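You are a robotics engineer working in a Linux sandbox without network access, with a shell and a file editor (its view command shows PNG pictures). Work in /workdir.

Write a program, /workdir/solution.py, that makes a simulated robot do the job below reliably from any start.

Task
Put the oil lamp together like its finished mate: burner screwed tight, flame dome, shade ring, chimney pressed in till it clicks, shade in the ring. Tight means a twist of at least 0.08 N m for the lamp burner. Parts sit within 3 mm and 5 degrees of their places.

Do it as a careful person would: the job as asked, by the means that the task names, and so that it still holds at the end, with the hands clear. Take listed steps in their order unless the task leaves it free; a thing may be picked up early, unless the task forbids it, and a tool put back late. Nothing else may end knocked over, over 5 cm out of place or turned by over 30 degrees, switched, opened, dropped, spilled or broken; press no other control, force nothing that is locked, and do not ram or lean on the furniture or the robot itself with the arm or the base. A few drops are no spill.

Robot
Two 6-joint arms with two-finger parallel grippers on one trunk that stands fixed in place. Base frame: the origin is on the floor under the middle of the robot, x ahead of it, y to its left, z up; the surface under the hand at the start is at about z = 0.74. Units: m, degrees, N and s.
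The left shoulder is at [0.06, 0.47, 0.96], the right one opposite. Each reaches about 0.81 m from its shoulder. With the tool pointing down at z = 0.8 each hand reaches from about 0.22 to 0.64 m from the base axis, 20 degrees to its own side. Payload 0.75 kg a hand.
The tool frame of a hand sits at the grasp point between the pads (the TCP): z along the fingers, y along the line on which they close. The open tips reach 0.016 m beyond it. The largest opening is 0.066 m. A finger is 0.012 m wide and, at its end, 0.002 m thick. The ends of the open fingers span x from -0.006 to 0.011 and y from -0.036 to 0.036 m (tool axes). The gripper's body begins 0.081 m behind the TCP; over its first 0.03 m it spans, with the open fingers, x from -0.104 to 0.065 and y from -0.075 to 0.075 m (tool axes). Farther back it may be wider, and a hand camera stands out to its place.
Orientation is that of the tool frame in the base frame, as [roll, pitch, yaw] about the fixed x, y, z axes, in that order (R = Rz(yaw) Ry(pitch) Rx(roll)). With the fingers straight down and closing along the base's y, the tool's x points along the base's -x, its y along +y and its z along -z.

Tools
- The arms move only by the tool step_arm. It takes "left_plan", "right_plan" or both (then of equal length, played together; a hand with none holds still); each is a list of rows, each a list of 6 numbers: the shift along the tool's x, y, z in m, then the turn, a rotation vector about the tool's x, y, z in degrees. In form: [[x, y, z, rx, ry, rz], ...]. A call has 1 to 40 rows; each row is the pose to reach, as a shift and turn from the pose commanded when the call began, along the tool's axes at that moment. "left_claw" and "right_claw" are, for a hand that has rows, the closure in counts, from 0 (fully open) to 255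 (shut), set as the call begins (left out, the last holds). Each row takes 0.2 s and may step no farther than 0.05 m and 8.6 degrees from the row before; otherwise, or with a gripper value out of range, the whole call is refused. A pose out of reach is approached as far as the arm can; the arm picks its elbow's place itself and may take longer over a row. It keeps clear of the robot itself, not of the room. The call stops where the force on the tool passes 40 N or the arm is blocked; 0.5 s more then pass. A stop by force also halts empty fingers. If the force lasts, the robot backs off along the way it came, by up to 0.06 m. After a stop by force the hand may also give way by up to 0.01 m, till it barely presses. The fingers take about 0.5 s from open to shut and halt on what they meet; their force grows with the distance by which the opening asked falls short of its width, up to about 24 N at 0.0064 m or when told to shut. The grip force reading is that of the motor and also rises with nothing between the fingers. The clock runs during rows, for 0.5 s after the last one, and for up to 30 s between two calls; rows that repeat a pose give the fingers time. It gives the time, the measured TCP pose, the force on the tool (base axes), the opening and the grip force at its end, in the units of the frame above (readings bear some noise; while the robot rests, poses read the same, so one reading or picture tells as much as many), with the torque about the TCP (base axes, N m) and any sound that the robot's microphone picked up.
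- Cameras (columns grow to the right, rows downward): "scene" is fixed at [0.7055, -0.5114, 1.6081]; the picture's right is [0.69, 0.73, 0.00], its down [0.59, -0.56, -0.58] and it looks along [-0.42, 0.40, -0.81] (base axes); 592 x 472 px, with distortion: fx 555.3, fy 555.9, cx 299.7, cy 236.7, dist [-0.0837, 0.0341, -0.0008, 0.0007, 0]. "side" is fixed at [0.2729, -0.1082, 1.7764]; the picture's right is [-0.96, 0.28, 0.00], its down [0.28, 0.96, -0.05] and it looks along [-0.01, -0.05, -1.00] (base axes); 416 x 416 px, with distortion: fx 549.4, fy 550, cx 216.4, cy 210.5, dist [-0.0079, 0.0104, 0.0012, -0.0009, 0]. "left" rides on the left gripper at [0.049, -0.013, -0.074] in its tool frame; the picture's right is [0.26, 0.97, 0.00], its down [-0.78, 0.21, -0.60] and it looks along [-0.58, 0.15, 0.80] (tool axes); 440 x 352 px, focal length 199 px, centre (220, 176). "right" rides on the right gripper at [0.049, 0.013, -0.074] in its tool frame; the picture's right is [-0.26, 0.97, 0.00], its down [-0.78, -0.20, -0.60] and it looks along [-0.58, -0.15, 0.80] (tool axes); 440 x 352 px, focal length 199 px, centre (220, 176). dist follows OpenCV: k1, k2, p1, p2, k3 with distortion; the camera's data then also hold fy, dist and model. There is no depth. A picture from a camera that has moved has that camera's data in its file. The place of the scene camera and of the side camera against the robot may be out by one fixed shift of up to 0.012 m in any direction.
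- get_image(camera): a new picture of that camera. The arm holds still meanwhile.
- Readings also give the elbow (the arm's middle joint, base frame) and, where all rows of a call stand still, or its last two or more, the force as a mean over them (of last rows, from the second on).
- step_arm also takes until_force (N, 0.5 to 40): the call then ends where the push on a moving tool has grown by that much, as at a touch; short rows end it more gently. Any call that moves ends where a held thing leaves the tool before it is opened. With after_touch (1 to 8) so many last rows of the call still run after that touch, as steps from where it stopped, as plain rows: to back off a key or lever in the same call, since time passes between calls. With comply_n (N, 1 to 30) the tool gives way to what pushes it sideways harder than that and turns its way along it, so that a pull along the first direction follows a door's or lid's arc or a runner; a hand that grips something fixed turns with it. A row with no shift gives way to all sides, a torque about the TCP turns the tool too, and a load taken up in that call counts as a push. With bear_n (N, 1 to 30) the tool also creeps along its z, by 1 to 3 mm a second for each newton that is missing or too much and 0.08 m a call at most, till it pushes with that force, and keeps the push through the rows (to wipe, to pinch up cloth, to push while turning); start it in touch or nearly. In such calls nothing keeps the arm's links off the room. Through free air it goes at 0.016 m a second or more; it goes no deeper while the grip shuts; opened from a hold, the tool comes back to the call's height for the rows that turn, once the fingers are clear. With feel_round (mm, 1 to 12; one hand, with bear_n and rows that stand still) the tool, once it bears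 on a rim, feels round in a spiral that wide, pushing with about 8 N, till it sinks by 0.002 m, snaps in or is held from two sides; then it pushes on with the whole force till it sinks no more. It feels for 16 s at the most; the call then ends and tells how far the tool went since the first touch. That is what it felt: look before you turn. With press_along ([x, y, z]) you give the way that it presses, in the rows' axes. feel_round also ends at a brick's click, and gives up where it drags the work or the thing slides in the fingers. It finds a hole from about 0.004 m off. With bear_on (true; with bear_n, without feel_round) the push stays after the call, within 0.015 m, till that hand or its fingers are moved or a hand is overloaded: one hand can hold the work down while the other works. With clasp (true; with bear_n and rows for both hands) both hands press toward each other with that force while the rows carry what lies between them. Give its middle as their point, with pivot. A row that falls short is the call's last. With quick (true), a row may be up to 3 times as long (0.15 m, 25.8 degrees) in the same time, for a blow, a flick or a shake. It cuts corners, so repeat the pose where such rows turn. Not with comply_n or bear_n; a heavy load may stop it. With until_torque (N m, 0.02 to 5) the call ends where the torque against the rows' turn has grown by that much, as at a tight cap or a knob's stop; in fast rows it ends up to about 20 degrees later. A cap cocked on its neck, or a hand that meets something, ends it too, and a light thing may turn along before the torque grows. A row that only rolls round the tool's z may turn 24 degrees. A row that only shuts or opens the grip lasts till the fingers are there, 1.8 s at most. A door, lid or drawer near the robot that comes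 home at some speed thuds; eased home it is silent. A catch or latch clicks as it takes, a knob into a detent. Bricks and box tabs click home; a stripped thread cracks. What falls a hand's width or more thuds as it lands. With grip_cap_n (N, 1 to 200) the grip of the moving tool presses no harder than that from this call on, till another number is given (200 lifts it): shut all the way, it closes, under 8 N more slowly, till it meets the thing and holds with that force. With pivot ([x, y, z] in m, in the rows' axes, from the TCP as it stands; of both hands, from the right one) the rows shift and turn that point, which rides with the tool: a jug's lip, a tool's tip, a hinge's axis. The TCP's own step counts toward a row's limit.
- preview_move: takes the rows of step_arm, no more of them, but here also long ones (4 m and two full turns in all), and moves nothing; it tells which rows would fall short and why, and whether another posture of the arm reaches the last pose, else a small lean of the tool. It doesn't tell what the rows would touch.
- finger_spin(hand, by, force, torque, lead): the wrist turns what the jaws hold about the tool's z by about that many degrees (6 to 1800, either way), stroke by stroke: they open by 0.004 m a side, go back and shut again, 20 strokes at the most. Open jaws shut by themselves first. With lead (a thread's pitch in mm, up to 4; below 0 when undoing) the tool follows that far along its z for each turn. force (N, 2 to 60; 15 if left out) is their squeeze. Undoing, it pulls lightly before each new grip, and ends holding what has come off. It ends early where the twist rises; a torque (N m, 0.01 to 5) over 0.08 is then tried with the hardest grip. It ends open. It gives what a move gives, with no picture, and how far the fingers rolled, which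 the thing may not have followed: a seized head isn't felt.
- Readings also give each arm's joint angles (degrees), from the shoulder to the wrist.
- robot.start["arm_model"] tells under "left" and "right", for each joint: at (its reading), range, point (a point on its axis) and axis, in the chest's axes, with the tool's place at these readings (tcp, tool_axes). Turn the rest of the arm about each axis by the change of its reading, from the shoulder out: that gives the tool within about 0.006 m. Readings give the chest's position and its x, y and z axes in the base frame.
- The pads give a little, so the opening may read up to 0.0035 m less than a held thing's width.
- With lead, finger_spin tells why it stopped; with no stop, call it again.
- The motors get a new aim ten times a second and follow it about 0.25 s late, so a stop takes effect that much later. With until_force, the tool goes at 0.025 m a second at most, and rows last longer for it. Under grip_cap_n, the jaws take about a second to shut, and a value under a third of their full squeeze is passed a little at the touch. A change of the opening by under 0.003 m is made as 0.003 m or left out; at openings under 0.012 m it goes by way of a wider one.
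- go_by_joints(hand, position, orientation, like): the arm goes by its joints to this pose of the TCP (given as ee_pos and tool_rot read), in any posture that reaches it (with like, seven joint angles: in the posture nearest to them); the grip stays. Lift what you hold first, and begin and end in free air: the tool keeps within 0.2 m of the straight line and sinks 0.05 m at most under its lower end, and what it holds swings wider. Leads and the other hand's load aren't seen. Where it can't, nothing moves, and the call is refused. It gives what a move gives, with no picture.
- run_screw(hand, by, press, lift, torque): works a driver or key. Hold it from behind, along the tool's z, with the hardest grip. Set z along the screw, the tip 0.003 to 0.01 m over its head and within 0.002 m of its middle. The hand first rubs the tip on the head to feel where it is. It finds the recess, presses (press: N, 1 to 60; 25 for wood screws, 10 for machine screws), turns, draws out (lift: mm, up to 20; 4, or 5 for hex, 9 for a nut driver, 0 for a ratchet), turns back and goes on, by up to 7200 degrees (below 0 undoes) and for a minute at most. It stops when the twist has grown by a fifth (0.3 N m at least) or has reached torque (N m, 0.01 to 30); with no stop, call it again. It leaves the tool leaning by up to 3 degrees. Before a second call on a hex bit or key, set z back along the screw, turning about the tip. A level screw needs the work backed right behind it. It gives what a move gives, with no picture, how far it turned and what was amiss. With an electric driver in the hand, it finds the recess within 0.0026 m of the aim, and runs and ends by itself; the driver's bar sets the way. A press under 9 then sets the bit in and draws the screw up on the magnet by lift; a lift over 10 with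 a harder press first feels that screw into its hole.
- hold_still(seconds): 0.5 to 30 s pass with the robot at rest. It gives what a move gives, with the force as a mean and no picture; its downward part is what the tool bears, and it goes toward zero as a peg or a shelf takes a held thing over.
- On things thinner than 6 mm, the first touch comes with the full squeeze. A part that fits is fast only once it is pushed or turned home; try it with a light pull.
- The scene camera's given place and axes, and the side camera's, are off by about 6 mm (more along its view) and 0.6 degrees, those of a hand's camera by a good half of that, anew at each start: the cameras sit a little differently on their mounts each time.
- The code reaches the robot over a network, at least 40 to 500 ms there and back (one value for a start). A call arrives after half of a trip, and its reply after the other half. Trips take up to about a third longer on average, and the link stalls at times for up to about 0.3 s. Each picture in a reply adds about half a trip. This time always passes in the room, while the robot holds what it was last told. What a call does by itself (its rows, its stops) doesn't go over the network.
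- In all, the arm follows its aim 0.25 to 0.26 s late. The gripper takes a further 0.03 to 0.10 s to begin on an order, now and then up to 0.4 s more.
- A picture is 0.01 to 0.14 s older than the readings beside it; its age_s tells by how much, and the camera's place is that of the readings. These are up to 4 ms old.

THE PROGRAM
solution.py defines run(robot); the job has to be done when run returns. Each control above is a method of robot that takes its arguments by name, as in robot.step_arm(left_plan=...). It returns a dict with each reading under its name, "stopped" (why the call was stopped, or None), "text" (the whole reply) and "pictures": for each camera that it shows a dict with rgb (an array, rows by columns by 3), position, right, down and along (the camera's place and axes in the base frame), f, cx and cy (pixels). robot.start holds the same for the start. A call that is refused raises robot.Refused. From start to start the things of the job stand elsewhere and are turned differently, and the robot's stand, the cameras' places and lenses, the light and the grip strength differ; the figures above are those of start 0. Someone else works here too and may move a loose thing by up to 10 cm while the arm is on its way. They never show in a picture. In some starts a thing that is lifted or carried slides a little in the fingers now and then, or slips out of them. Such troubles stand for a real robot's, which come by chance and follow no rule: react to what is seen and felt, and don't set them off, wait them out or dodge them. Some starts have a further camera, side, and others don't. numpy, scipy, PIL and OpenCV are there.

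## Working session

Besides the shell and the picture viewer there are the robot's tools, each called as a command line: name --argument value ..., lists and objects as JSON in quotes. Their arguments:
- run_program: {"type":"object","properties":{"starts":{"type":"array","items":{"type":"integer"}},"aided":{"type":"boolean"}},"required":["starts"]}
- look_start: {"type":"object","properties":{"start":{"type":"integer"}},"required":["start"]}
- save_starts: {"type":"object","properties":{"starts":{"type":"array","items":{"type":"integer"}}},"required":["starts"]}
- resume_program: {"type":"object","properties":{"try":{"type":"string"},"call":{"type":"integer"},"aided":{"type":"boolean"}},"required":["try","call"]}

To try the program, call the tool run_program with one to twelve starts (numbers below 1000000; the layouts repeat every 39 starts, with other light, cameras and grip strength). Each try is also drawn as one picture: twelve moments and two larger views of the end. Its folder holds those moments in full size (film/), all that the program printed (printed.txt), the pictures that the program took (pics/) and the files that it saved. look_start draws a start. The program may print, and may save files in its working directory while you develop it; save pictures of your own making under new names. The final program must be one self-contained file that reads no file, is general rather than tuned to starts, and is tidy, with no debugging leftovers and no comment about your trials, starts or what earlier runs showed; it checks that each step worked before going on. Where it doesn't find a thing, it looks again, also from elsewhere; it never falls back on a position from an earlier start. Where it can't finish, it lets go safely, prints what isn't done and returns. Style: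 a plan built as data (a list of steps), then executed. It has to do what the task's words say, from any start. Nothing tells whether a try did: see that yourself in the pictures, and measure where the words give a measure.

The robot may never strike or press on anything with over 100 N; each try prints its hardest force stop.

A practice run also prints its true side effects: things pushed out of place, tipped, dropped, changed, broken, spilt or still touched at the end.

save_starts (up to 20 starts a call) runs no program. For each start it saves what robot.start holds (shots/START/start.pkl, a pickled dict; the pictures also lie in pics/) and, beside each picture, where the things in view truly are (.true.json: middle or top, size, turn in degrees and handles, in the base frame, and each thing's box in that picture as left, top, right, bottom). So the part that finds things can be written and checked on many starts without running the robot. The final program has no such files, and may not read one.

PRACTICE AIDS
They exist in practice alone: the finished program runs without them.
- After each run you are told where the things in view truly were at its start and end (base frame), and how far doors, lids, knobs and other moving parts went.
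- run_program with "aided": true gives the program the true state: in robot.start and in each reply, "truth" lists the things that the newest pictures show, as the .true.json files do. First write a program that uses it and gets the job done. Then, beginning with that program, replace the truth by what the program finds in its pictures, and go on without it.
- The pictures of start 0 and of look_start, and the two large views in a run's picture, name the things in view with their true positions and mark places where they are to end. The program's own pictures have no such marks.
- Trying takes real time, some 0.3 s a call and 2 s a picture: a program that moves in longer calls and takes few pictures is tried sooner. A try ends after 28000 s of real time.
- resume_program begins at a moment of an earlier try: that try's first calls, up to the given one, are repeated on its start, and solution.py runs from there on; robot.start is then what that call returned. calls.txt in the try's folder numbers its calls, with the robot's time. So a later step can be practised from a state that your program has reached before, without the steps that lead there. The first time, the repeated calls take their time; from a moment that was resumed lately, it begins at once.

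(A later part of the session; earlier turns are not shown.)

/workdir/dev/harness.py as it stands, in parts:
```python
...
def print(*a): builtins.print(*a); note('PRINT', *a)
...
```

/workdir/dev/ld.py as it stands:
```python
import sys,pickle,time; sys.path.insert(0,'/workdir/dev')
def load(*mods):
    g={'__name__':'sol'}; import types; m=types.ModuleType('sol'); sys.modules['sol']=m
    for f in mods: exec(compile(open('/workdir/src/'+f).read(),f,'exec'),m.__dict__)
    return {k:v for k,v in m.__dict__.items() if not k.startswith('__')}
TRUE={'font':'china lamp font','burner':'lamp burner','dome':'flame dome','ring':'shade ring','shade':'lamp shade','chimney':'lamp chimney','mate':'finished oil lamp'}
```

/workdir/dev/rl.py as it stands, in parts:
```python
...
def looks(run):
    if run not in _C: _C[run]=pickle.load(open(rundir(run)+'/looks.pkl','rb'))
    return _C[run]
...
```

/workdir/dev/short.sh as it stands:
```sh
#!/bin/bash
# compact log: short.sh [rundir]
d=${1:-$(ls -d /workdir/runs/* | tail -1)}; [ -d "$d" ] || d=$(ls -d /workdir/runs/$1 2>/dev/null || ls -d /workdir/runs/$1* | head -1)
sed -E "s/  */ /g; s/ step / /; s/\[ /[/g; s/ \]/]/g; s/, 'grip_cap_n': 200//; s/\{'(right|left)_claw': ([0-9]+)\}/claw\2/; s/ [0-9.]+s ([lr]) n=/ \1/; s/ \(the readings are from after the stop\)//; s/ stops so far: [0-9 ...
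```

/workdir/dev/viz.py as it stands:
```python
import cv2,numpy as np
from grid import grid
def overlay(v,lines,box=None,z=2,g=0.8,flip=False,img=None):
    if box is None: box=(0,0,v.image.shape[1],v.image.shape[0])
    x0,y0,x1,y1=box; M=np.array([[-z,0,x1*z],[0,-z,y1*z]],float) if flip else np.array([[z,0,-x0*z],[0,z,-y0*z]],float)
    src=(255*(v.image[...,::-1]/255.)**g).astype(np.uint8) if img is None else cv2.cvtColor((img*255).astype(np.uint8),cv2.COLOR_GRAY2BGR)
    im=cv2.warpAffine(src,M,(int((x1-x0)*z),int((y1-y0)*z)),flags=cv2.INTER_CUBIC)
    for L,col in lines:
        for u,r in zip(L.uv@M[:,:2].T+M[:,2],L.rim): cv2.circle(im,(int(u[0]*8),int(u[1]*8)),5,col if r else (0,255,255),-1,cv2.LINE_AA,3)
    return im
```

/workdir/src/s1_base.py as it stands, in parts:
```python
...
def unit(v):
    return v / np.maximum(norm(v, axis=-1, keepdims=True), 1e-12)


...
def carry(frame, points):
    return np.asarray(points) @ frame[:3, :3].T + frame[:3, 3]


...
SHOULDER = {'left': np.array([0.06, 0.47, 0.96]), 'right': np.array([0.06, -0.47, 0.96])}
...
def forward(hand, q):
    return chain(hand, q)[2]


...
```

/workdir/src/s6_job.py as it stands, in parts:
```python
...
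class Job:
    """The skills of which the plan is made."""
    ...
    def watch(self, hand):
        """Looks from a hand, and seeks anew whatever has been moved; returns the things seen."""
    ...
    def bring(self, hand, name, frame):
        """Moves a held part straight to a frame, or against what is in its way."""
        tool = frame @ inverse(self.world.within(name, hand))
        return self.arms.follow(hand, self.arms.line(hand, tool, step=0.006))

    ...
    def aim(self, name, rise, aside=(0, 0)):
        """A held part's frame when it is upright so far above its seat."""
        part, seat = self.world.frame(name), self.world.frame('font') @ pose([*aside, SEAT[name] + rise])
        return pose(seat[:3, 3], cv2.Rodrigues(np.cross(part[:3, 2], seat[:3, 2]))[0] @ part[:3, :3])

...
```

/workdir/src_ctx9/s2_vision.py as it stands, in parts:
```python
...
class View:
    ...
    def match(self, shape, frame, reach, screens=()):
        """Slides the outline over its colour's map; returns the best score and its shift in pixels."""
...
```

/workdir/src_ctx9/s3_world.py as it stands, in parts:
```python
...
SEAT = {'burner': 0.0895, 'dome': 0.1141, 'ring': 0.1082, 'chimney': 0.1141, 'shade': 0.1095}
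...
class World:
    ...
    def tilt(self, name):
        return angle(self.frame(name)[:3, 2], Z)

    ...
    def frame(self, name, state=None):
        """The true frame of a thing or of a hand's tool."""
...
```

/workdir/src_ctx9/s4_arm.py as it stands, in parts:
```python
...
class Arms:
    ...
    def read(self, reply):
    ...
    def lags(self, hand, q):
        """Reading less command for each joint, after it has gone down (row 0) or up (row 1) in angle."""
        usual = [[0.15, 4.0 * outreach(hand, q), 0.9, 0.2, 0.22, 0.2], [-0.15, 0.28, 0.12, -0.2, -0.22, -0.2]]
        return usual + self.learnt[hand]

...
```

```bash
cd /workdir; dev/short.sh 044_start109 | awk '/MARK offered shade/{f=1} f' | grep -v ' settle' | sed -E 's/ \| err.*(sh\[[^]]*\][^ ]*).*/ \1/' | cut -c1-170 | head -40; echo ==111; dev/short.sh 044_start111 | grep -B11 'has turned' | cut -c1-210
```

```text
MARK offered shade 244
>> sink right shade 0
#245 r8 [486.3 -340.4 926.4] g48.6
 misfit [5.04 1.1 0.57] 1.3
>> leave right shade font
#246 r5 [486.1 -340.6 926.3] g48.5
 press 0 moved [-0.02 0.01 -0.01 0.03 0.06 0.15] lag [-0. 0.48 -0.07 -0. -0.29 0.18]
#247 r3 claw0 [485. -341.6 925.7] g65.4
#248 r10 [483.7 -342.1 987.4] g65.4
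#249 look right sh:0.95/0.6/0 ch!:0.45/0.6/-1 sh[2.9 1.8 -0.2]t0.4/0
 seat shade [0. 0. 0.]
MARK shade 249
STEP clear the hands and check the lamp
>> inspect shade
#250 r3 claw0 [484. -342.1 988.] g65.4
#251 r18 [384. -348.5 926.2] g65.4
#252 look right sh:0.75/0.8/5 fo:0.91/0.8/1 ri:0.61/0.1/4 ch:0.71/0.6/1 sh[-1.7 1.3 -0.]t1.5/0
 inspected burner[0.44 0.17 0.34] dome[0.18 -0.01 0.01] ring[0.2 0.14 0.09] chimney[0.03 0.15 0.04] shade[2.51 0.92 1.53]
>> pick shade ('right',0.19,20,[18.0,4.0,101.0,-2.0,54.0,5.0])
#253 r3 claw0 [383.7 -348.6 925.7] g65.4
#254 r17 [480.9 -344.7 990.8] g65.4
#255 look right sh:0.98/0.6/7 ch!:0.38/0.6/-1 sh[0.2 1.4 -0.3]t0.5/0
#256 r9 [486.3 -341.7 945.3] g65.4
#257 look right sh!:0.82/0.6/23 ch:0.74/0.6/3 | err ch[3.3 1.4 0.2]t0.1/0
PRINT Trouble when I came to clear the hands and check the lamp: the shade is not where it was.
>> recover
#258 r3 claw0 [486.1 -341.8 944.9] g65.4
#259 r9 [485.8 -342.2 993.3] g65.4
#260 look right ri!:0.00/0.5/-1 ch!:0.05/0.9/-1 | err
search shade ['right'] False [0.03 0.] true tilt 0 
search_lamp shade True [0.92 0.92 0.92] [0.75 -0.3 0.06] 4.206431369822251
>> inspect shade
#261 r3 claw0 [485.8 -342.1 994.2] g65.4
#262 r20 [380.2 -350.6 924.8] g65.4
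#263 look right sh:0.91/0.6/2 fo:0.91/0.8/2 ri:0.83/0.2/3 ch:0.77/0.6/2 sh[0.7 1.6 0.1]t3.6/0
 inspected burner[0.44 0.18 0.34] dome[0.18 -0.01 0.] ring[0.27 0.18 0.07] chimney[0.06 0.35 0.06] shade[0.93 1.1 3.55]
#264 r13 [216.9 -474.3 1022.] g65.4
#265 look scene ms:0.74/0.9/0 ma:0.88/0.8/0 sh:0.86/0.6/4 fo:0.95/0.9/1 ri:0.94/0.3/0 ch:0.84/0.5/0 sh[0.6 2.1 -0.2]t2.7/0
#266 look side sh:0.97/0.9/1 ms:0.90/0.9/1 fo:0.90/0.4/0 ma:0.95/0.7/0 sh[0.9 2.1 -0.2]t2.4/0
MARK shade 266
==111
#113 look right fo:0.91/0.3/0 bu:0.95/1.0/1 sh:0.91/1.0/0 do:0.94/0.6/0 ri:0.95/1.0/1 ms:0.94/0.6/1 ma:0.92/0.7/0 | err fo[2.2 4.5 0.] do[1.5 4.7 -0.3]t0.4/0 ri[0.6 5.2 0.5] sh[2.9 4.8 0.5] bu[2.5 4. 0.5]t0.1/0
>> align right dome 0.021
#114 r8 [446.5 -221.2 907.9] g23.4
#115 r2 [446.5 -220.9 907.2] g23.4
 settle [0.39 0.78 1.78] [0.09 -0.45 0.13] q [34. 14. 104. -2. 42. 5.]
#116 look right fo:0.96/0.4/0 bu:0.95/0.9/3 sh:0.91/1.0/0 do:0.91/0.6/0 ri:0.93/1.0/1 ms:0.95/0.6/1 ma:0.95/0.7/0 | err fo[2.1 4.6 0.] do[1.5 4.4 -0.6]t0.5/0 ri[0.6 5.2 0.5] sh[2.7 4.9 0.5] bu[2.5 4.1 0.7]t0.2/
MARK offered dome 116
>> sink right dome 0
#117 r9 [451.3 -217.7 890.1] g23.4
 misfit [6.03 3.87 5.67] 1.8
#118 look right fo:0.99/0.3/1 bu:0.92/0.8/3 sh:0.93/0.8/0 do:0.96/0.7/0 ri:0.91/1.0/1 ms:0.87/0.6/1 ma:0.96/0.7/0 | err fo[2.1 4.5 0.] do[1.2 4.3 -0.1]t26.9/27 ri[0.7 5.2 0.5] sh[2.6 4.9 0.5] bu[2.4 4.1 0.8]t0.
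PRINT Trouble when I came to set the flame dome on the burner: the dome has turned in the fingers.
```

```bash
cd /workdir; for d in runs/03[2-7]_* runs/04[1-4]_*; do grep -A3 '>> sink .* dome' $d/log.txt | grep -m1 misfit | sed "s|^|${d#runs/}|"; done | awk '{gsub(/[][]/," "); printf "%s:%.0f,%.0f,%.1f  ", substr($1,10), $3,$4,$5}'; echo; cd dev; python3 rl.py 044_start111 116:dome:32- 118:dome:32- r041_start9 263:dome:32- 265:dome:32- s380 c4
```

```text
21:-1,-1,-0.3  22:1,2,-0.8  23:-1,-0,0.2  24:-2,0,-0.2  26:-1,1,-1.2  28:-1,-0,-1.2  29:-2,1,-0.9  30:-0,0,-1.4  31:0,-1,-0.3  32:-2,-1,-0.9  35:0,-1,-1.7  36:-2,-1,-0.4  76:-1,-1,-0.3  77:-4,-0,1.2  78:0,-1,-0.3  79:-1,1,-1.0  80:-2,-1,0.5  81:2,-1,-0.1  82:2,-1,0.9  83:0,-2,0.5  84:-0,-2,0.5  85:-2,1,-0.6  86:-2,-0,-1.5  87:-0,-2,-0.5  58:-1,1,-0.1  64:1,-2,-0.1  66:0,1,-0.3  73:-0,-1,0.1  88:-0,1,-0.1  89:-1,0,-0.5  90:-1,0,-0.7  91:-1,-1,-1.6  92:-1,1,-1.1  93:-2,-1,0.4  94:-3,-3,5.0  95:2,-0,-0.2  13:2,0,-1.1  15:1,1,-1.5  38:2,2,-0.1  8:0,0,-0.5  9:6,6,7.7  17:2,1,0.5  25:1,1,-0.8  34:1,2,-0.8  6:2,1,-1.2  2:1,1,-0.6  21:1,1,-1.0  3:1,0,-1.3  30:2,1,0.1  36:2,2,-0.4  100:1,-2,0.0  101:0,1,0.4  102:1,2,-0.6  103:1,2,-0.5  104:1,-3,0.4  105:1,1,-0.6  106:1,2,-0.5  107:1,-0,-1.7  108:1,1,-0.9  109:2,0,-1.1  110:2,-0,-0.2  111:6,4,5.7  
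```

View /workdir/out/g.png

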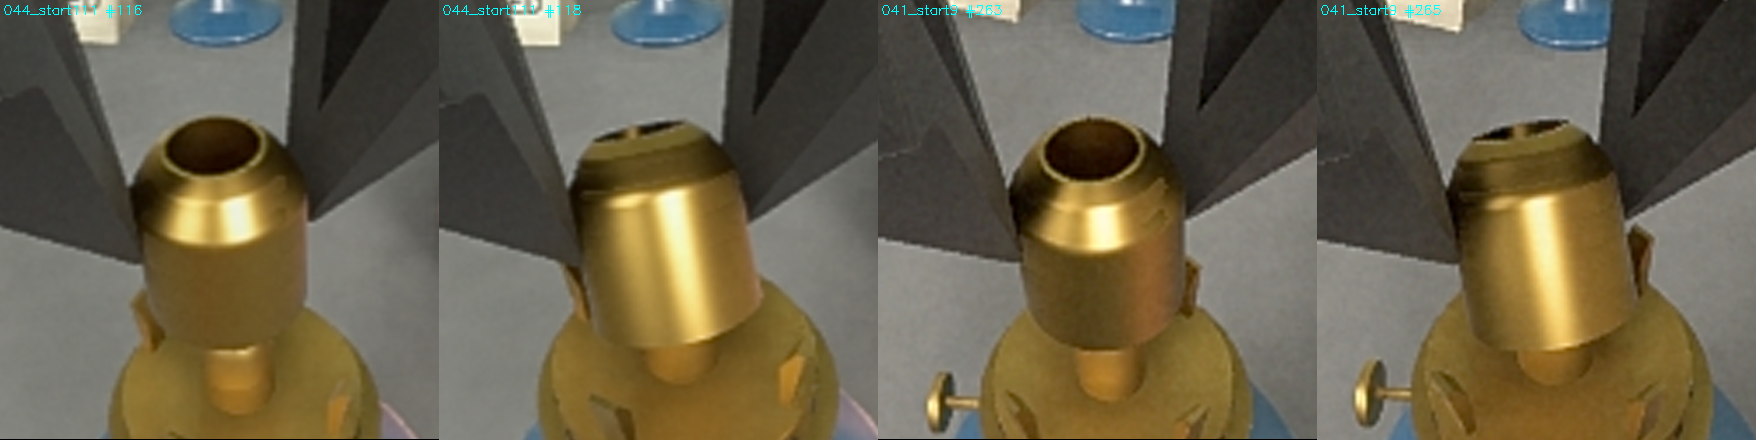

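```bash
cd /workdir/dev; cat > t_sink.py <<'EOF'
from ld import *
globals().update(load('s1_base.py'))
import glob,re
np.set_printoptions(linewidth=200,suppress=True,precision=2)
rows=[]
for d in sorted(glob.glob('/workdir/runs/03[2-7]_*')+glob.glob('/workdir/runs/04[1-9]_*')):
    L=open(d+'/log.txt').read().split('\n'); calls=None
    for i,l in enumerate(L):
        m=re.match(r'>> sink (\w+) '+sys.argv[1],l)
        if not m: continue
        h=m.group(1); n=int(re.match(r'#(\d+)',L[i+1]).group(1))
        if calls is None: calls={c[0]:c for c in pickle.load(open(d+'/looks.pkl','rb'))[1]}
        mv=[k for k in sorted(calls) if k<=n and calls[k][1]=='step_arm'][-4:]
        Q=[np.delete(calls[k][3][h+'_joint angles'],2) for k in mv]; P=[np.array(calls[k][3][h+'_ee_pos']) for k in mv]
        out=unit((P[-1]-SHOULDER[h])*[1,1,0]); dp=(P[-1]-P[-2])*1e3
        R=forward(h,Q[-2])[:3,:3]; plan=np.array(calls[n][2][h+'_plan']); w=plan[:,:3]@R.T*1e3
        rows.append((dp@out,d.split('/')[-1],Q[-2][[1,2,4]],dp[2],(Q[-1]-Q[-2])[[1,2,4]],(Q[-2]-Q[-3])[[1,2,4]],(w@out)[[0,1,-1]],w[[0,1,-1],2]))
rows.sort(key=lambda r:-r[0])
for r in rows[:9]+rows[-3:]: print(f'{r[0]:.1f}',r[1],'q',r[2].round(0),f'dz {r[3]:.1f}','dq',r[4],'prev',r[5],'cmd out',r[6].round(1),'z',r[7].round(1))
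print(len(rows),np.median([r[0] for r in rows]))
EOF
python3 t_sink.py dome
```

```text
6.3 041_start9 q [ 15. 102.  43.] dz -13.8 dq [ 1.4  1.5 -5. ] prev [ 0.3  0.  -0.2] cmd out [-0.  -0.2 -0.6] z [ -5.6 -11.1 -26.5]
5.8 044_start111 q [ 14. 104.  43.] dz -17.1 dq [ 2.   1.1 -4.3] prev [ 0.1  0.1 -0.3] cmd out [ 0.1  0.  -0.3] z [ -4.9  -5.  -26.7]
4.1 037_start94 q [20. 96. 43.] dz -17.3 dq [ 1.5  1.7 -4.7] prev [ 1.7  2.2 -4.1] cmd out [0.3 0.2 0.1] z [ -5.8 -11.5 -27.3]
3.2 033_start77 q [18. 98. 47.] dz -21.0 dq [ 2.   1.6 -4.4] prev [ 2.2  1.7 -3.4] cmd out [-0.6 -0.6 -0.5] z [ -6.3 -12.  -27.6]
3.1 044_start104 q [36. 69. 56.] dz -18.4 dq [ 1.3  1.5 -3.4] prev [ 0.3  0.  -0.5] cmd out [-1.9 -1.9 -1.5] z [ -8.8 -13.4 -27.5]
2.8 032_start36 q [  7. 112.  51.] dz -22.7 dq [ 2.5  1.7 -4.7] prev [ 0.   0.3 -0.3] cmd out [-0.3 -0.1  0.6] z [ -5.2 -11.  -26.7]
2.7 042_start17 q [28. 82. 54.] dz -19.6 dq [ 1.6  1.4 -3.4] prev [ 0.1  0.1 -0.1] cmd out [-1.2 -1.1 -0.4] z [ -2.1  -7.1 -27. ]
2.5 037_start64 q [30. 78. 52.] dz -19.0 dq [ 1.6  1.3 -3.3] prev [ 0.   0.  -0.1] cmd out [-2.2 -2.1 -1.4] z [ -3.5  -8.3 -27.7]
2.5 043_start30 q [ 17. 100.  43.] dz -19.9 dq [ 1.9  1.5 -4.1] prev [0. 0. 0.] cmd out [-2.4 -2.3 -1.8] z [ -3.   -8.  -27.8]
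0.3 033_start78 q [ 14. 104.  41.] dz -21.4 dq [ 2.2  1.3 -3.3] prev [ 0.   0.  -0.6] cmd out [-0.4 -0.5 -0.7] z [ -1.8  -7.2 -27.7]
0.2 041_start9 q [40. 72. 93.] dz -20.3 dq [ 2.1  0.7 -1.8] prev [0.  0.2 0. ] cmd out [1.  0.9 0.3] z [ -1.5  -6.9 -27.9]
0.2 043_start3 q [ -7. 131.  34.] dz -22.4 dq [ 2.9  2.2 -5.2] prev [ 0.   0.  -0.6] cmd out [-0.9 -1.1 -1.5] z [ -6.9 -12.4 -27.6]
64 1.458922655141857
```

```bash
cd /workdir; cat > dev/e13.py <<'EOF'

def experiment(robot):
    job = Job(robot); w = job.world; hand = w.bodies['dome'].parent
    def show(tag):
        out = unit((w.frame(hand)[:3, 3] - SHOULDER[hand]) * [1, 1, 0]); d = w.frame('dome')[:3, 3] - carry(w.frame('font'), Z * SEAT['dome'])
        builtins.print(tag, f'out {d @ out * 1e3:.1f} side {np.cross(Z, out) @ d * 1e3:.1f} up {d[2] * 1e3:.1f} tilt {w.tilt("dome"):.0f}', 'lag', (w.joints[hand] - job.arms.command[hand])[[1, 2, 4]], 'model', job.arms.lag[hand][[1, 2, 4]])
    show('start'); builtins.print(job.arms.lags(hand, w.joints[hand])[:, [1, 2, 4]].ravel())
    for rise in (0.0195, 0.017, 0.014, 0.01, 0.005, 0, -0.005):
        job.bring(hand, 'dome', job.aim('dome', rise)); show(rise)
    job.watch(hand); show('seen')
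EOF
python3 dev/mk.py e13.py 044_start111 116
```

```text
(no output)
```

resume_program --try "044_start111" --call 116 --aided true

```text
start 111: the program ran to its end; ended at 230 s after 8 calls; force stops 0; side effects: nl dome is still touched; picture: runs/045_start111/film.png
truly, at the start (base frame, m): china lamp font middle [0.536, -0.161, 0.788], turned -13.0 degrees; flame dome middle [0.432, 0.03, 0.753], turned -173.0 degrees; shade ring middle [0.528, 0.077, 0.744], turned 93.0 degrees; lamp shade middle [0.61, -0.312, 0.774], turned 149.0 degrees; lamp burner middle [0.42, -0.071, 0.76], turned 20.0 degrees; lamp chimney middle [0.649, -0.024, 0.76], turned -36.0 degrees; new idler wheel middle [0.408, 0.25, 0.745], turned -90.0 degrees; cracked idler wheel middle [0.498, 0.245, 0.745], turned -90.0 degrees; green scrap tray middle [0.613, 0.225, 0.751], turned -90.0 degrees; portable record player middle [0.528, 0.44, 0.796], turned -90.0 degrees
truly, at the end (base frame, m): china lamp font middle [0.447, -0.221, 0.789], turned -22.0 degrees; flame dome middle [0.448, -0.22, 0.869], turned 159.0 degrees; shade ring middle [0.528, 0.077, 0.744], turned 93.0 degrees; lamp shade middle [0.61, -0.312, 0.774], turned 149.0 degrees; lamp burner middle [0.452, -0.218, 0.85], turned 30.0 degrees; lamp chimney middle [0.649, -0.024, 0.76], turned -36.0 degrees; finished oil lamp middle [0.798, -0.12, 0.851], turned -120.0 degrees; portable record player middle [0.528, 0.44, 0.796], turned -90.0 degrees; new idler wheel middle [0.408, 0.25, 0.745], turned -90.0 degrees; turntable platter middle [0.468, 0.668, 0.76], turned -90.0 degrees; tent card middle [0.778, 0.0, 0.765], turned -90.0 degrees
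start out 0.8 side 0.5 up 22.8 tilt 1 lag [0.15 0.22 0.23] model [0.27 0.29 0.14]
[ 1.68  0.86  0.16  0.24  0.28 -0.23]
0.0195 out -2.3 side 0.4 up 16.9 tilt 1 lag [0.47 0.24 0.19] model [ 0.24  0.29 -0.23]
0.017 out 1.0 side 0.4 up 17.2 tilt 0 lag [ 0.51  0.26 -0.02] model [0.24 0.28 0.16]
0.014 out 1.1 side -0.5 up 15.2 tilt 0 lag [0.3  0.02 0.31] model [0.24 0.28 0.16]
0.01 out 1.4 side -0.3 up 13.2 tilt 0 lag [ 0.08 -0.07  0.46] model [0.24 0.28 0.16]
0.005 out 0.6 side 0.2 up 5.6 tilt 0 lag [ 0.39 -0.14  0.64] model [0.24 0.28 0.16]
0 out 0.2 side 0.1 up 0.5 tilt 0 lag [ 0.35 -0.02  0.58] model [0.24 0.28 0.16]
-0.005 out 2.2 side 0.4 up -0.1 tilt 0 lag [-0.09 -0.13  0.5 ] model [0.24 0.28 0.16]
seen out 1.4 side 0.5 up -0.2 tilt 1 lag [-0.09 -0.13  0.5 ] model [0.24 0.28 0.16]
```

```bash
cd /workdir && ls && wc -l src/*.py && cat dev/mk.py && diff -r src src_ctx9 && echo same
```

```text
dev
out
pics
runs
shots
solution.py
src
src_ctx2
src_ctx8
src_ctx9
start0
   167 src/s1_base.py
   300 src/s2_vision.py
   490 src/s3_world.py
   261 src/s4_arm.py
   252 src/s5_plan.py
   535 src/s6_job.py
  2005 total
"""mk.py [final] | [exp.py] [run call]"""
import sys,glob,base64,zlib
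s=''.join(open(f).read() for f in sorted(glob.glob('/workdir/src/s*.py')))
a=sys.argv[1:]
if a[:1]!=['final']:
    for x,y in (("        if force @ (expected + floor) @ force > gate:","        self.surprise = force @ (expected + floor) @ force\n        if self.surprise > gate:"),
                ("        fit = self.locate(view, shape, frame, self.expectation(view, name), screens)\n        if fit.quality > 0.72","        self.last_fit = fit = self.locate(view, shape, frame, self.expectation(view, name), screens)\n        if fit.quality > 0.72"),
                ("self.absorb(view, name, moved, floor, 22):\n","self.absorb(view, name, moved, floor, 22):\n                self.last_fit = moved\n"),
                ("        support, frame = max(","        self.options = options\n        support, frame = max("),
                ("        quality, frame = max(","        self.options = options\n        quality, frame = max("),
                ("            except Exception as trouble:\n","            except Exception as trouble:\n                if not isinstance(trouble, Trouble): note(traceback.format_exc()); builtins.print('EXC', repr(trouble))\n"),
                ("        score = sum(np.roll(brass","        self.spoke_score = score = sum(np.roll(brass")):
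        assert s.count(x)==1,x; s=s.replace(x,y)
    s+=open('/workdir/dev/harness.py').read()
    if a and a[0].endswith('.py'): s+=open('/workdir/dev/'+a.pop(0)).read()
    if a: s+=f"\n_RESUME_AT={a[1]}\n_STATE={base64.b64encode(zlib.compress(open(f'/workdir/runs/{a[0]}/mark_{a[1]}.pkl','rb').read()))!r}\n"
compile(s,'solution.py','exec'); open('/workdir/solution.py','w').write(s)
same
```

```bash
cd /workdir && cat src/s1_base.py src/s5_plan.py
```

```text
"""Puts an oil lamp together: burner, flame dome, shade ring, chimney and shade.

The parts are solids of revolution whose outlines are fitted in the pictures. One Kalman filter
holds their poses together with the errors of the arms and cameras, so that every picture also
calibrates the robot. PLAN, at the end of the file, lists the steps; run() works through it.
Lengths are in m and angles in degrees, but for twists (rad) and the drawn profiles (mm).
"""
import copy
import itertools
from collections.abc import Callable
from contextlib import suppress
from dataclasses import dataclass, replace

import cv2
import numpy as np
from scipy.spatial.transform import Rotation

TABLE = 0.74
HANDS = ('left', 'right')
X, Y, Z = np.eye(3)
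norm = np.linalg.norm


# ---------------------------------------------------------------- geometry

def unit(v):
    return v / np.maximum(norm(v, axis=-1, keepdims=True), 1e-12)


def ramp(x, low, high):
    return np.clip((x - low) / (high - low), 0, 1)


def spin(axis, degrees):
    return cv2.Rodrigues(axis * np.radians(degrees))[0]


def angle(a, b):
    return np.degrees(np.arccos(np.clip(unit(a) @ unit(b), -1, 1)))


def pose(place=(0, 0, 0), axes=None):
    frame = np.eye(4)
    frame[:3, 3] = place
    if axes is not None:
        frame[:3, :3] = axes
    return frame


def inverse(frame):
    return pose(-frame[:3, 3] @ frame[:3, :3], frame[:3, :3].T)


def carry(frame, points):
    return np.asarray(points) @ frame[:3, :3].T + frame[:3, 3]


def shifted(frame, by):
    return pose(frame[:3, 3] + by, frame[:3, :3])


def nudged(frame, twist):
    """The frame shifted by twist[:3] and turned about its own origin by twist[3:]."""
    return pose(frame[:3, 3] + twist[:3], cv2.Rodrigues(twist[3:])[0] @ frame[:3, :3])


def change(a, b):
    """The twist that nudges frame a onto frame b."""
    turn = Rotation.from_matrix(b[:3, :3] @ a[:3, :3].T).as_rotvec()
    return np.concatenate([b[:3, 3] - a[:3, 3], turn])


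def spread(mm, degrees):
    """The covariance of a twist with these standard deviations."""
    sigma = np.concatenate([np.ones(3) * mm / 1000, np.ones(3) * np.radians(degrees)])
    return np.diag(sigma ** 2)


# ---------------------------------------------------------------- the arms' build

SHOULDER = {'left': np.array([0.06, 0.47, 0.96]), 'right': np.array([0.06, -0.47, 0.96])}
MIRROR = {'left': -1, 'right': 1}
UPPER_ARM, FOREARM, WRIST_TO_TCP = np.array([0.05955, 0, 0.3]), 0.3, 0.1997
JOINT_LOW = np.array([-40, -95, 16, -165, -100, -168])
JOINT_HIGH = np.array([125, 68.5, 172, 165, 121, 168])
ROBOT_FRONT, ROBOT_TOP = 0.175, 0.845
OPEN = 0.066
FINGERTIP = np.array([0.004, 0, 0.016])
# Cuts through a finger: z, least x, most x, outer face (mm from the pad).
FINGER = np.array([[16, -0.8, 8.8, 2.7], [-20, -13.4, 16.3, 17.5], [-45, -20, 23, 29],
                   [-75, -20, 23, 28]]) / 1000


def chain(hand, q):
    """The elbow, the wrist and the tool's frame at joint angles q."""
    side = MIRROR[hand]
    axes = spin(Z, side * q[0]) @ spin(Y, q[1])
    elbow = SHOULDER[hand] + axes @ UPPER_ARM
    axes = axes @ spin(Y, q[2] - 90)
    wrist = elbow + axes[:, 0] * FOREARM
    axes = axes @ spin(X, side * q[3]) @ spin(Y, q[4]) @ spin(X, side * q[5]) @ spin(Y, 90)
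    return elbow, wrist, pose(wrist + axes[:, 2] * WRIST_TO_TCP, axes)


def forward(hand, q):
    return chain(hand, q)[2]


def outreach(hand, q):
    """How far out from the shoulder the hand's weight hangs."""
    _, wrist, tool = chain(hand, q)
    return norm(((wrist + tool[:3, 3]) / 2 - SHOULDER[hand])[:2])


def postures(hand, tool):
    """The joint angles, for both ways of the wrist, that put the tool at this frame."""
    side, upper = MIRROR[hand], norm(UPPER_ARM)
    wrist = tool[:3, 3] - tool[:3, 2] * WRIST_TO_TCP - SHOULDER[hand]
    far = norm(wrist)
    if not 0.05 < far < upper + FOREARM:
        return []
    swing, rise, crook, lean, bend = np.degrees([
        np.arctan2(wrist[1], wrist[0]), np.arcsin(wrist[2] / far),
        np.arctan2(UPPER_ARM[0], UPPER_ARM[2]),
        np.arccos((upper ** 2 + far ** 2 - FOREARM ** 2) / (2 * upper * far)),
        np.arccos((upper ** 2 + FOREARM ** 2 - far ** 2) / (2 * upper * FOREARM))])
    q2, q3 = 90 - rise - lean - crook, 180 - bend + crook
    m = (spin(Z, swing) @ spin(Y, q2 + q3 - 90)).T @ tool[:3, :3] @ spin(Y, -90)
    found = []
    for way in (1, -1):
        q4, q5, q6 = np.degrees([np.arctan2(way * m[1, 0], -way * m[2, 0]),
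                                 way * np.arccos(np.clip(m[0, 0], -1, 1)),
                                 np.arctan2(way * m[0, 1], way * m[0, 2])])
        found.append(np.array([side * swing, q2, q3, side * q4, q5, side * q6]))
    return found


def posture_near(hand, tool, near):
    found = [near + (q - near + 180) % 360 - 180 for q in postures(hand, tool)]
    return min(found, key=lambda q: norm(q - near), default=None)


def leeway(q, bend=0):
    """How many degrees a posture keeps from the joints' ends, a straight wrist and the elbow's least bend."""
    return min((q - JOINT_LOW).min(), (JOINT_HIGH - q).min(), abs(q[4]) - 14, q[2] - bend)


def box_points(x, y, z, step=0.016):
    ticks = [np.linspace(a, b, int((b - a) / step) + 2) for a, b in (x, y, z)]
    points = np.stack(np.meshgrid(*ticks), -1).reshape(-1, 3)
    return points[((points == points.min(0)) | (points == points.max(0))).any(1)]


GRIPPER_BOXES = [((-0.03, 0.035), (-0.075, 0.075), (-0.125, -0.078)),
                 ((0.03, 0.085), (-0.036, 0.036), (-0.125, -0.06)),
                 ((-0.104, -0.03), (-0.03, 0.03), (-0.135, -0.085)),
                 ((-0.036, 0.036), (-0.036, 0.036), (-0.235, -0.125))]
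GRIPPER = np.vstack([box_points(*box) for box in GRIPPER_BOXES])


def finger_cuts(gap, heights):
    """The corners of both fingers at these heights along the tool: [finger, cut, corner, xyz]."""
    low, high, outer = (np.interp(-heights, -FINGER[:, 0], FINGER[:, k]) for k in (1, 2, 3))
    corners = np.stack([np.stack([x, gap / 2 + y * outer, heights], -1)
                        for x in (low, high) for y in (0, 1)], 1)
    return np.stack([corners, corners * [1, -1, 1]])



# ---------------------------------------------------------------- choosing hands, grasps and places

@dataclass(frozen=True)
class Hold:
    """How a part is handled."""
    height: float           # of the fingertips on its axis
    gaps: tuple             # the least and the most that the opening reads with the part in it
    opening: float          # of the fingers as they go round it
    leans: tuple = ()       # of the tool against its axis as it goes onto the lamp, the best first
    rises: tuple = ()       # above its seat, at which it is lined up with the lamp
    waists: tuple = ()      # where on its axis it is taken when it lies, the best first
    bend: float = 0.0       # that the elbow needs under its weight, or the force reading stops the arm


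HOLDS = {
    'font': Hold(0.088, (0.023, 0.034), 0.046, bend=48),
    'burner': Hold(0.007, (0.035, 0.051), OPEN, (0,), (0.011,), (0.026,)),
    'dome': Hold(0.014, (0.019, 0.029), 0.042, (20, 10, 30, 0, 40), (0.021,), (0.011,)),
    'ring': Hold(0.002, (0.044, 0.055), 0.062, (20, 10, 30, 0, 40), (0.025,)),
    'chimney': Hold(0.086, (0.02, 0.045), 0.041, (10, 20, 0, 30), (0.033, 0.018), (0.087, 0.099, 0.008)),
    'shade': Hold(0.0605, (0.044, 0.056), OPEN, (20, 30, 10, 40, 0), (0.124, 0.016)),
}
PARTS = tuple(SEAT)
LEANS = (10, 20, 0, 30, 40, 50, 60)
SLANTS = (30, 22, 38, 10, 0, -15, -30, -45, 48)
ROLLS = (0, 14, -14, 22, -22, 29, -29, 38, -38, 48, -48)
TURNS = range(0, 360, 15)
CLEAR_TURNS = {'ring': range(30, 360, 60), 'burner': [turn for turn in TURNS if (turn + 45) % 180 <= 90]}
TOO_DEAR, DEAD_END = 2.0, 20
FONT_OUTREACH = 0.53


@dataclass
class Way:
    """A way to take or to put a part: the tool's frame in the part's, the part's frame, the posture above it."""
    cost: float = np.inf
    hand: str = None
    grasp: np.ndarray = None
    frame: np.ndarray = None
    posture: np.ndarray = None

    def plus(self, cost):
        return replace(self, cost=self.cost + cost)


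def cheapest(ways):
    return min(ways, key=lambda way: way.cost, default=Way())


def upright_grasp(name, lean, turn):
    axes = spin(Z, turn) @ spin(Y, 180 - lean)
    return pose(Z * (HOLDS[name].height + 0.003 * np.sin(np.radians(lean))) - axes @ FINGERTIP, axes)


def lying_grasps(waist, lean, roll=0):
    """The tool's two frames across a lying part, rolled about its axis from straight above."""
    both = (spin(Z, roll + 90 - 90 * way) @ spin(Y, 180 - way * lean) for way in (1, -1))
    return [pose(Z * waist - axes @ (FINGERTIP - Z * (0.004 if roll else 0.008)), axes) for axes in both]


def lean_of(grasp):
    """How far the tool leans against a part's axis: above zero with the camera on the lower side."""
    return np.degrees(np.arctan2(-grasp[2, 0], -grasp[2, 2]))


def turned(frame):
    return [frame @ pose(axes=spin(Z, turn)) for turn in TURNS]


class Planner:
    """Weighs the ways in which the arms can take the parts and put them somewhere."""

    def __init__(self, world):
        self.world, self.outlooks = world, {}

    def best(self, hand, name, pairs, rise, obstacles, roll=0):
        """The best of these (frame, grasp) pairs to come down to from so far above, with the wrist near a roll."""
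        now, bend, options, best = self.world.posture(hand), HOLDS[name].bend, [], Way()
        for frame, grasp in pairs:
            for first in postures(hand, shifted(frame @ grasp, Z * rise)):
                last = posture_near(hand, frame @ grasp, first) if leeway(first, bend) > 0 else None
                if last is not None and leeway(last) > 0 and first[4] * last[4] > 0 and abs(last - first).max() < 45:
                    cost = 0.002 * (abs(first - now).max() + abs(first[5] - roll)) + 0.004 * abs(first[3])
                    cost += 0.3 * (first[4] < 0) + ramp(min(leeway(first, bend), leeway(last)), 18, 0) ** 2
                    options.append((Way(cost, hand, grasp, frame, first), last))
        for way, last in sorted(options, key=lambda option: option[0].cost):
            if way.cost < best.cost:
                room = min(room_at(hand, q, obstacles, HOLDS[name].opening, grazing=True)
                           for q in np.linspace(way.posture, last, 3))
                best = cheapest([best, way.plus(2 * ramp(room, 0.025, 0.004) ** 2 if room > 0.004 else np.inf)])
        return best

    def take(self, hand, name, frame, grasps):
        obstacles = self.world.obstacles(name, self.world.bodies[name].parent or name)
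        return self.best(hand, name, [(frame, grasp) for grasp in grasps], 0.065, obstacles)

    def take_upright(self, hand, name, frame, lean):
        turns = CLEAR_TURNS.get(name, TURNS) if name in self.world.studied else TURNS
        return self.take(hand, name, frame, [upright_grasp(name, lean, turn) for turn in turns])

    def takes(self, hand, name):
        """The ways in which a hand can take a part from where it is, the best first."""
        frame, tilt = self.world.frame(name), self.world.tilt(name)
        if tilt < 20:
            ways = [self.take_upright(hand, name, frame, lean).plus(0.15 * rank) for rank, lean in enumerate(LEANS)]
        else:
            ways, rolls = [], {roll: abs(roll) / 20 for roll in ROLLS} if tilt < 160 else dict.fromkeys(TURNS, 0)
            for choice, waist in enumerate(HOLDS[name].waists):
                if cheapest(ways).cost == np.inf:
                    ways = [self.take(hand, name, frame, [grasp]).plus(0.15 * rank + rolls[roll] + choice)
                            for rank, slant in enumerate(SLANTS) for roll in rolls
                            for grasp in lying_grasps(waist, tilt - slant, roll)]
        return sorted((way for way in ways if way.cost < np.inf), key=lambda way: way.cost)

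    def onto_lamp(self, hand, name, grasp, font):
        if not -12 < lean_of(grasp) < max(HOLDS[name].leans) + 12:
            return Way()
        return self.best(hand, name, [(seat, grasp) for seat in turned(font @ pose(Z * SEAT[name]))],
                         HOLDS[name].rises[0] + 0.025, self.world.obstacles(name, 'font'),
                         -150 * MIRROR[hand] if name == 'burner' else 0)

    def servers(self, name, font):
        """The cost of putting a part on the lamp, for each hand and lean with which it can be done."""
        costs = {(hand, lean): self.onto_lamp(hand, name, upright_grasp(name, lean, 0), font).cost + 0.2 * rank
                 for hand in HANDS for rank, lean in enumerate(HOLDS[name].leans)}
        return {key: cost for key, cost in costs.items() if cost < TOO_DEAR}

    def viewpoint(self, hand, target, turns=TURNS):
        """A posture between the shoulders in which a hand's camera sees a point from one of these sides."""
        axes = spin(Y, 155)
        tool = pose(-axes @ carry(MOUNT[hand], Z * 0.21), axes)
        frames, wrist = [pose(target, spin(Z, turn)) for turn in turns], carry(tool, -Z * WRIST_TO_TCP)
        pairs = [(frame, tool) for frame in frames if abs(carry(frame, wrist)[1]) < abs(SHOULDER[hand][1])]
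        return self.best(hand, 'shade', pairs, 0, self.world.obstacles())

    def workable(self, font):
        """Whether the lamp can be put together with the font at this frame, the wrist turning all round."""
        obstacles = self.world.obstacles('font', 'burner')
        tools = [seat @ upright_grasp('burner', 0, 0) for seat in turned(font @ pose(Z * SEAT['burner']))]
        return any(cost < 0.9 and all(room_at(hand, q, obstacles, OPEN) > 0.012
                                      for tool in tools for q in postures(hand, tool)[:1])
                   for (hand, _), cost in self.servers('burner', font).items()) and bool(self.servers('shade', font))

    def direct(self, name, frame, servers):
        """The best way to take a standing part such that the same hand can put it on the lamp."""
        best = Way()
        for (hand, lean), cost in sorted(servers.items(), key=lambda item: item[1]):
            if cost < best.cost and angle(frame[:3, 2], Z) < 20:
                best = cheapest([best, self.take_upright(hand, name, frame, lean).plus(cost)])
        return best

    def spots(self, hand, name, servers, shun):
        """Free spots for a part, well apart, each with its cost, the best first."""
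        world, options, spots = self.world, [], []
        others = [(world.middle(other), world.bodies[other].shape.size) for other in world.known()
                  if name not in (other, world.bodies[other].parent)]
        for spot in table_grid(0.02, (0.25, 0.58)):
            room = min((norm((at - spot)[:2]) - size for at, size in others), default=1) - SHAPES[name].radius
            far = {side: max(abs(norm((spot - SHOULDER[side])[:2]) - 0.42) - 0.05, 0) / 0.18 for side in HANDS}
            cost = 2 * ramp(room, 0.08, 0.02) ** 2 + ramp(spot[0], 0.32, 0.22) + norm((world.middle(name) - spot)[:2])
            cost += far[hand] ** 2 + min((far[side] ** 2 for side, _ in servers), default=0)
            if room > 0.02 and world.inland(spot) > -0.015 and (shun is None or norm((shun - spot)[:2]) > 0.16):
                options.append((cost + 0.4 * ramp(world.inland(spot), 0.05, -0.015) ** 2, spot))
        for cost, spot in sorted(options, key=lambda option: option[0]):
            if all(norm(spot - other) > (0.05 if name == 'font' else 0.035) for _, other in spots):
                spots.append((cost, spot))
        return spots[:14]

    def places(self, hand, name, shun=None):
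        """Free places from which a part can go on to the lamp, each as its cost and its frames, the best first.

        A toppled part that can't be turned all the way is let go a little short of its rest, and rocks into it."""
        world, shape, places = self.world, SHAPES[name], []
        servers = {} if name == 'font' else self.servers(name, world.frame('font'))
        for (cost, spot), lean in itertools.product(self.spots(hand, name, servers, shun), world.rests(name)):
            turns, frame = TURNS, resting(shape, lean, spot)
            if lean:
                grasps = lying_grasps(HOLDS[name].waists[0], lean - SLANTS[0])
                turns = [t for t in TURNS if self.take(hand, name, resting(shape, lean, spot, t), grasps).cost < 0.7]
                cost += 2.6 + abs(lean - RESTS[name][0]) / 30
            elif name != 'font':
                cost += min(self.direct(name, frame, servers).cost, DEAD_END)
            else:
                cost += self.outlook(frame) if len(places) < 5 and norm((spot - SHOULDER[hand])[:2]) < 0.57 else np.inf
            if cost < np.inf:
                places += [(cost + short / 25, [resting(shape, lean + short, spot, turn) for turn in turns])
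                           for short in ((0, 25) if name in world.upset else (0,))]
        return sorted(places, key=lambda place: place[0])

    def onto_table(self, hand, name, grasp, places):
        best, obstacles = Way(), self.world.obstacles(name)
        from_above = pose(axes=spin(Z, -heading_of(grasp[:3, 2])))
        for cost, frames in places:
            if cost < best.cost:
                way = self.best(hand, name, [(frame @ from_above, grasp) for frame in frames], 0.04, obstacles)
                best = cheapest([best, way.plus(cost)])
        return best

    def inwards(self, hand):
        """The tool's frame after sliding the held font over free table, near enough for the shoulder to lift it."""
        world, tool, now = self.world, self.world.frame(hand), self.world.posture(hand)
        back, options = unit((SHOULDER[hand] - tool[:3, 3]) * [1, 1, 0]), []
        load = [carry(world.within('font', hand), SHAPES['font'].points())]
        for far, swing in itertools.product(np.linspace(0.02, 0.16, 8), range(-15, 16, 3)):
            goal = pose(SHOULDER[hand], spin(Z, swing)) @ shifted(tool, back * far - SHOULDER[hand])
            q = posture_near(hand, goal, now)
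            if q is not None and leeway(q) > -3:
                options.append((max(outreach(hand, q), FONT_OUTREACH) + 0.1 * norm(change(tool, goal)[:3]), goal, q))
        for cost, goal, q in sorted(options, key=lambda option: option[0]):
            if cost < outreach(hand, now) and all(room_at(hand, at, world.obstacles(), world.gap[hand], load, 0) > 0.008
                                                  for at in np.linspace(now, q, 6)[1:]):
                return goal

    def relay(self, name, shun=None):
        """The best way to take a part in order to set it down where it is handier."""
        best = Way()
        for hand in HANDS:
            takes = self.takes(hand, name)[:10]
            places = self.places(hand, name, shun) if takes else []
            for way in takes:
                if places and way.cost + places[0][0] < best.cost:
                    best = cheapest([best, way.plus(self.onto_table(hand, name, way.grasp, places).cost)])
        return best if best.cost < DEAD_END or name == 'font' else Way()

    def route(self, name):
        """The way to take a part, and whether it can go straight onto the lamp then."""
        way = self.direct(name, self.world.frame(name), self.servers(name, self.world.frame('font')))
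        relay = self.relay(name) if way.cost > TOO_DEAR else Way()
        return (relay, False) if relay.cost < way.cost + 1 else (way, True)

    def blocker(self, name):
        """A loose part without which there would be a way for this one."""
        return next((other for other in PARTS[PARTS.index(name) + 1:] if other in self.world.known()
                     and Planner(self.world.supposing(gone=[other])).route(name)[0].cost < np.inf), None)

    def outlook(self, font):
        """What it will cost to fetch the parts, with the lamp growing at this frame."""
        def cost(name):
            world = self.world.supposing(font, PARTS[:PARTS.index(name)])
            return min(Planner(world).route(name)[0].cost, DEAD_END) / 2

        key = tuple(font[:2, 3].round(3))
        if key not in self.outlooks:
            loose = [name for name in PARTS if name in self.world.known()]
            self.outlooks[key] = sum(map(cost, loose)) if self.workable(font) else np.inf
        return self.outlooks[key]

    def font_should_move(self):
        cost = self.outlook(self.world.frame('font'))
        return cost == np.inf or cost > 5 and self.relay('font').cost < cost
```

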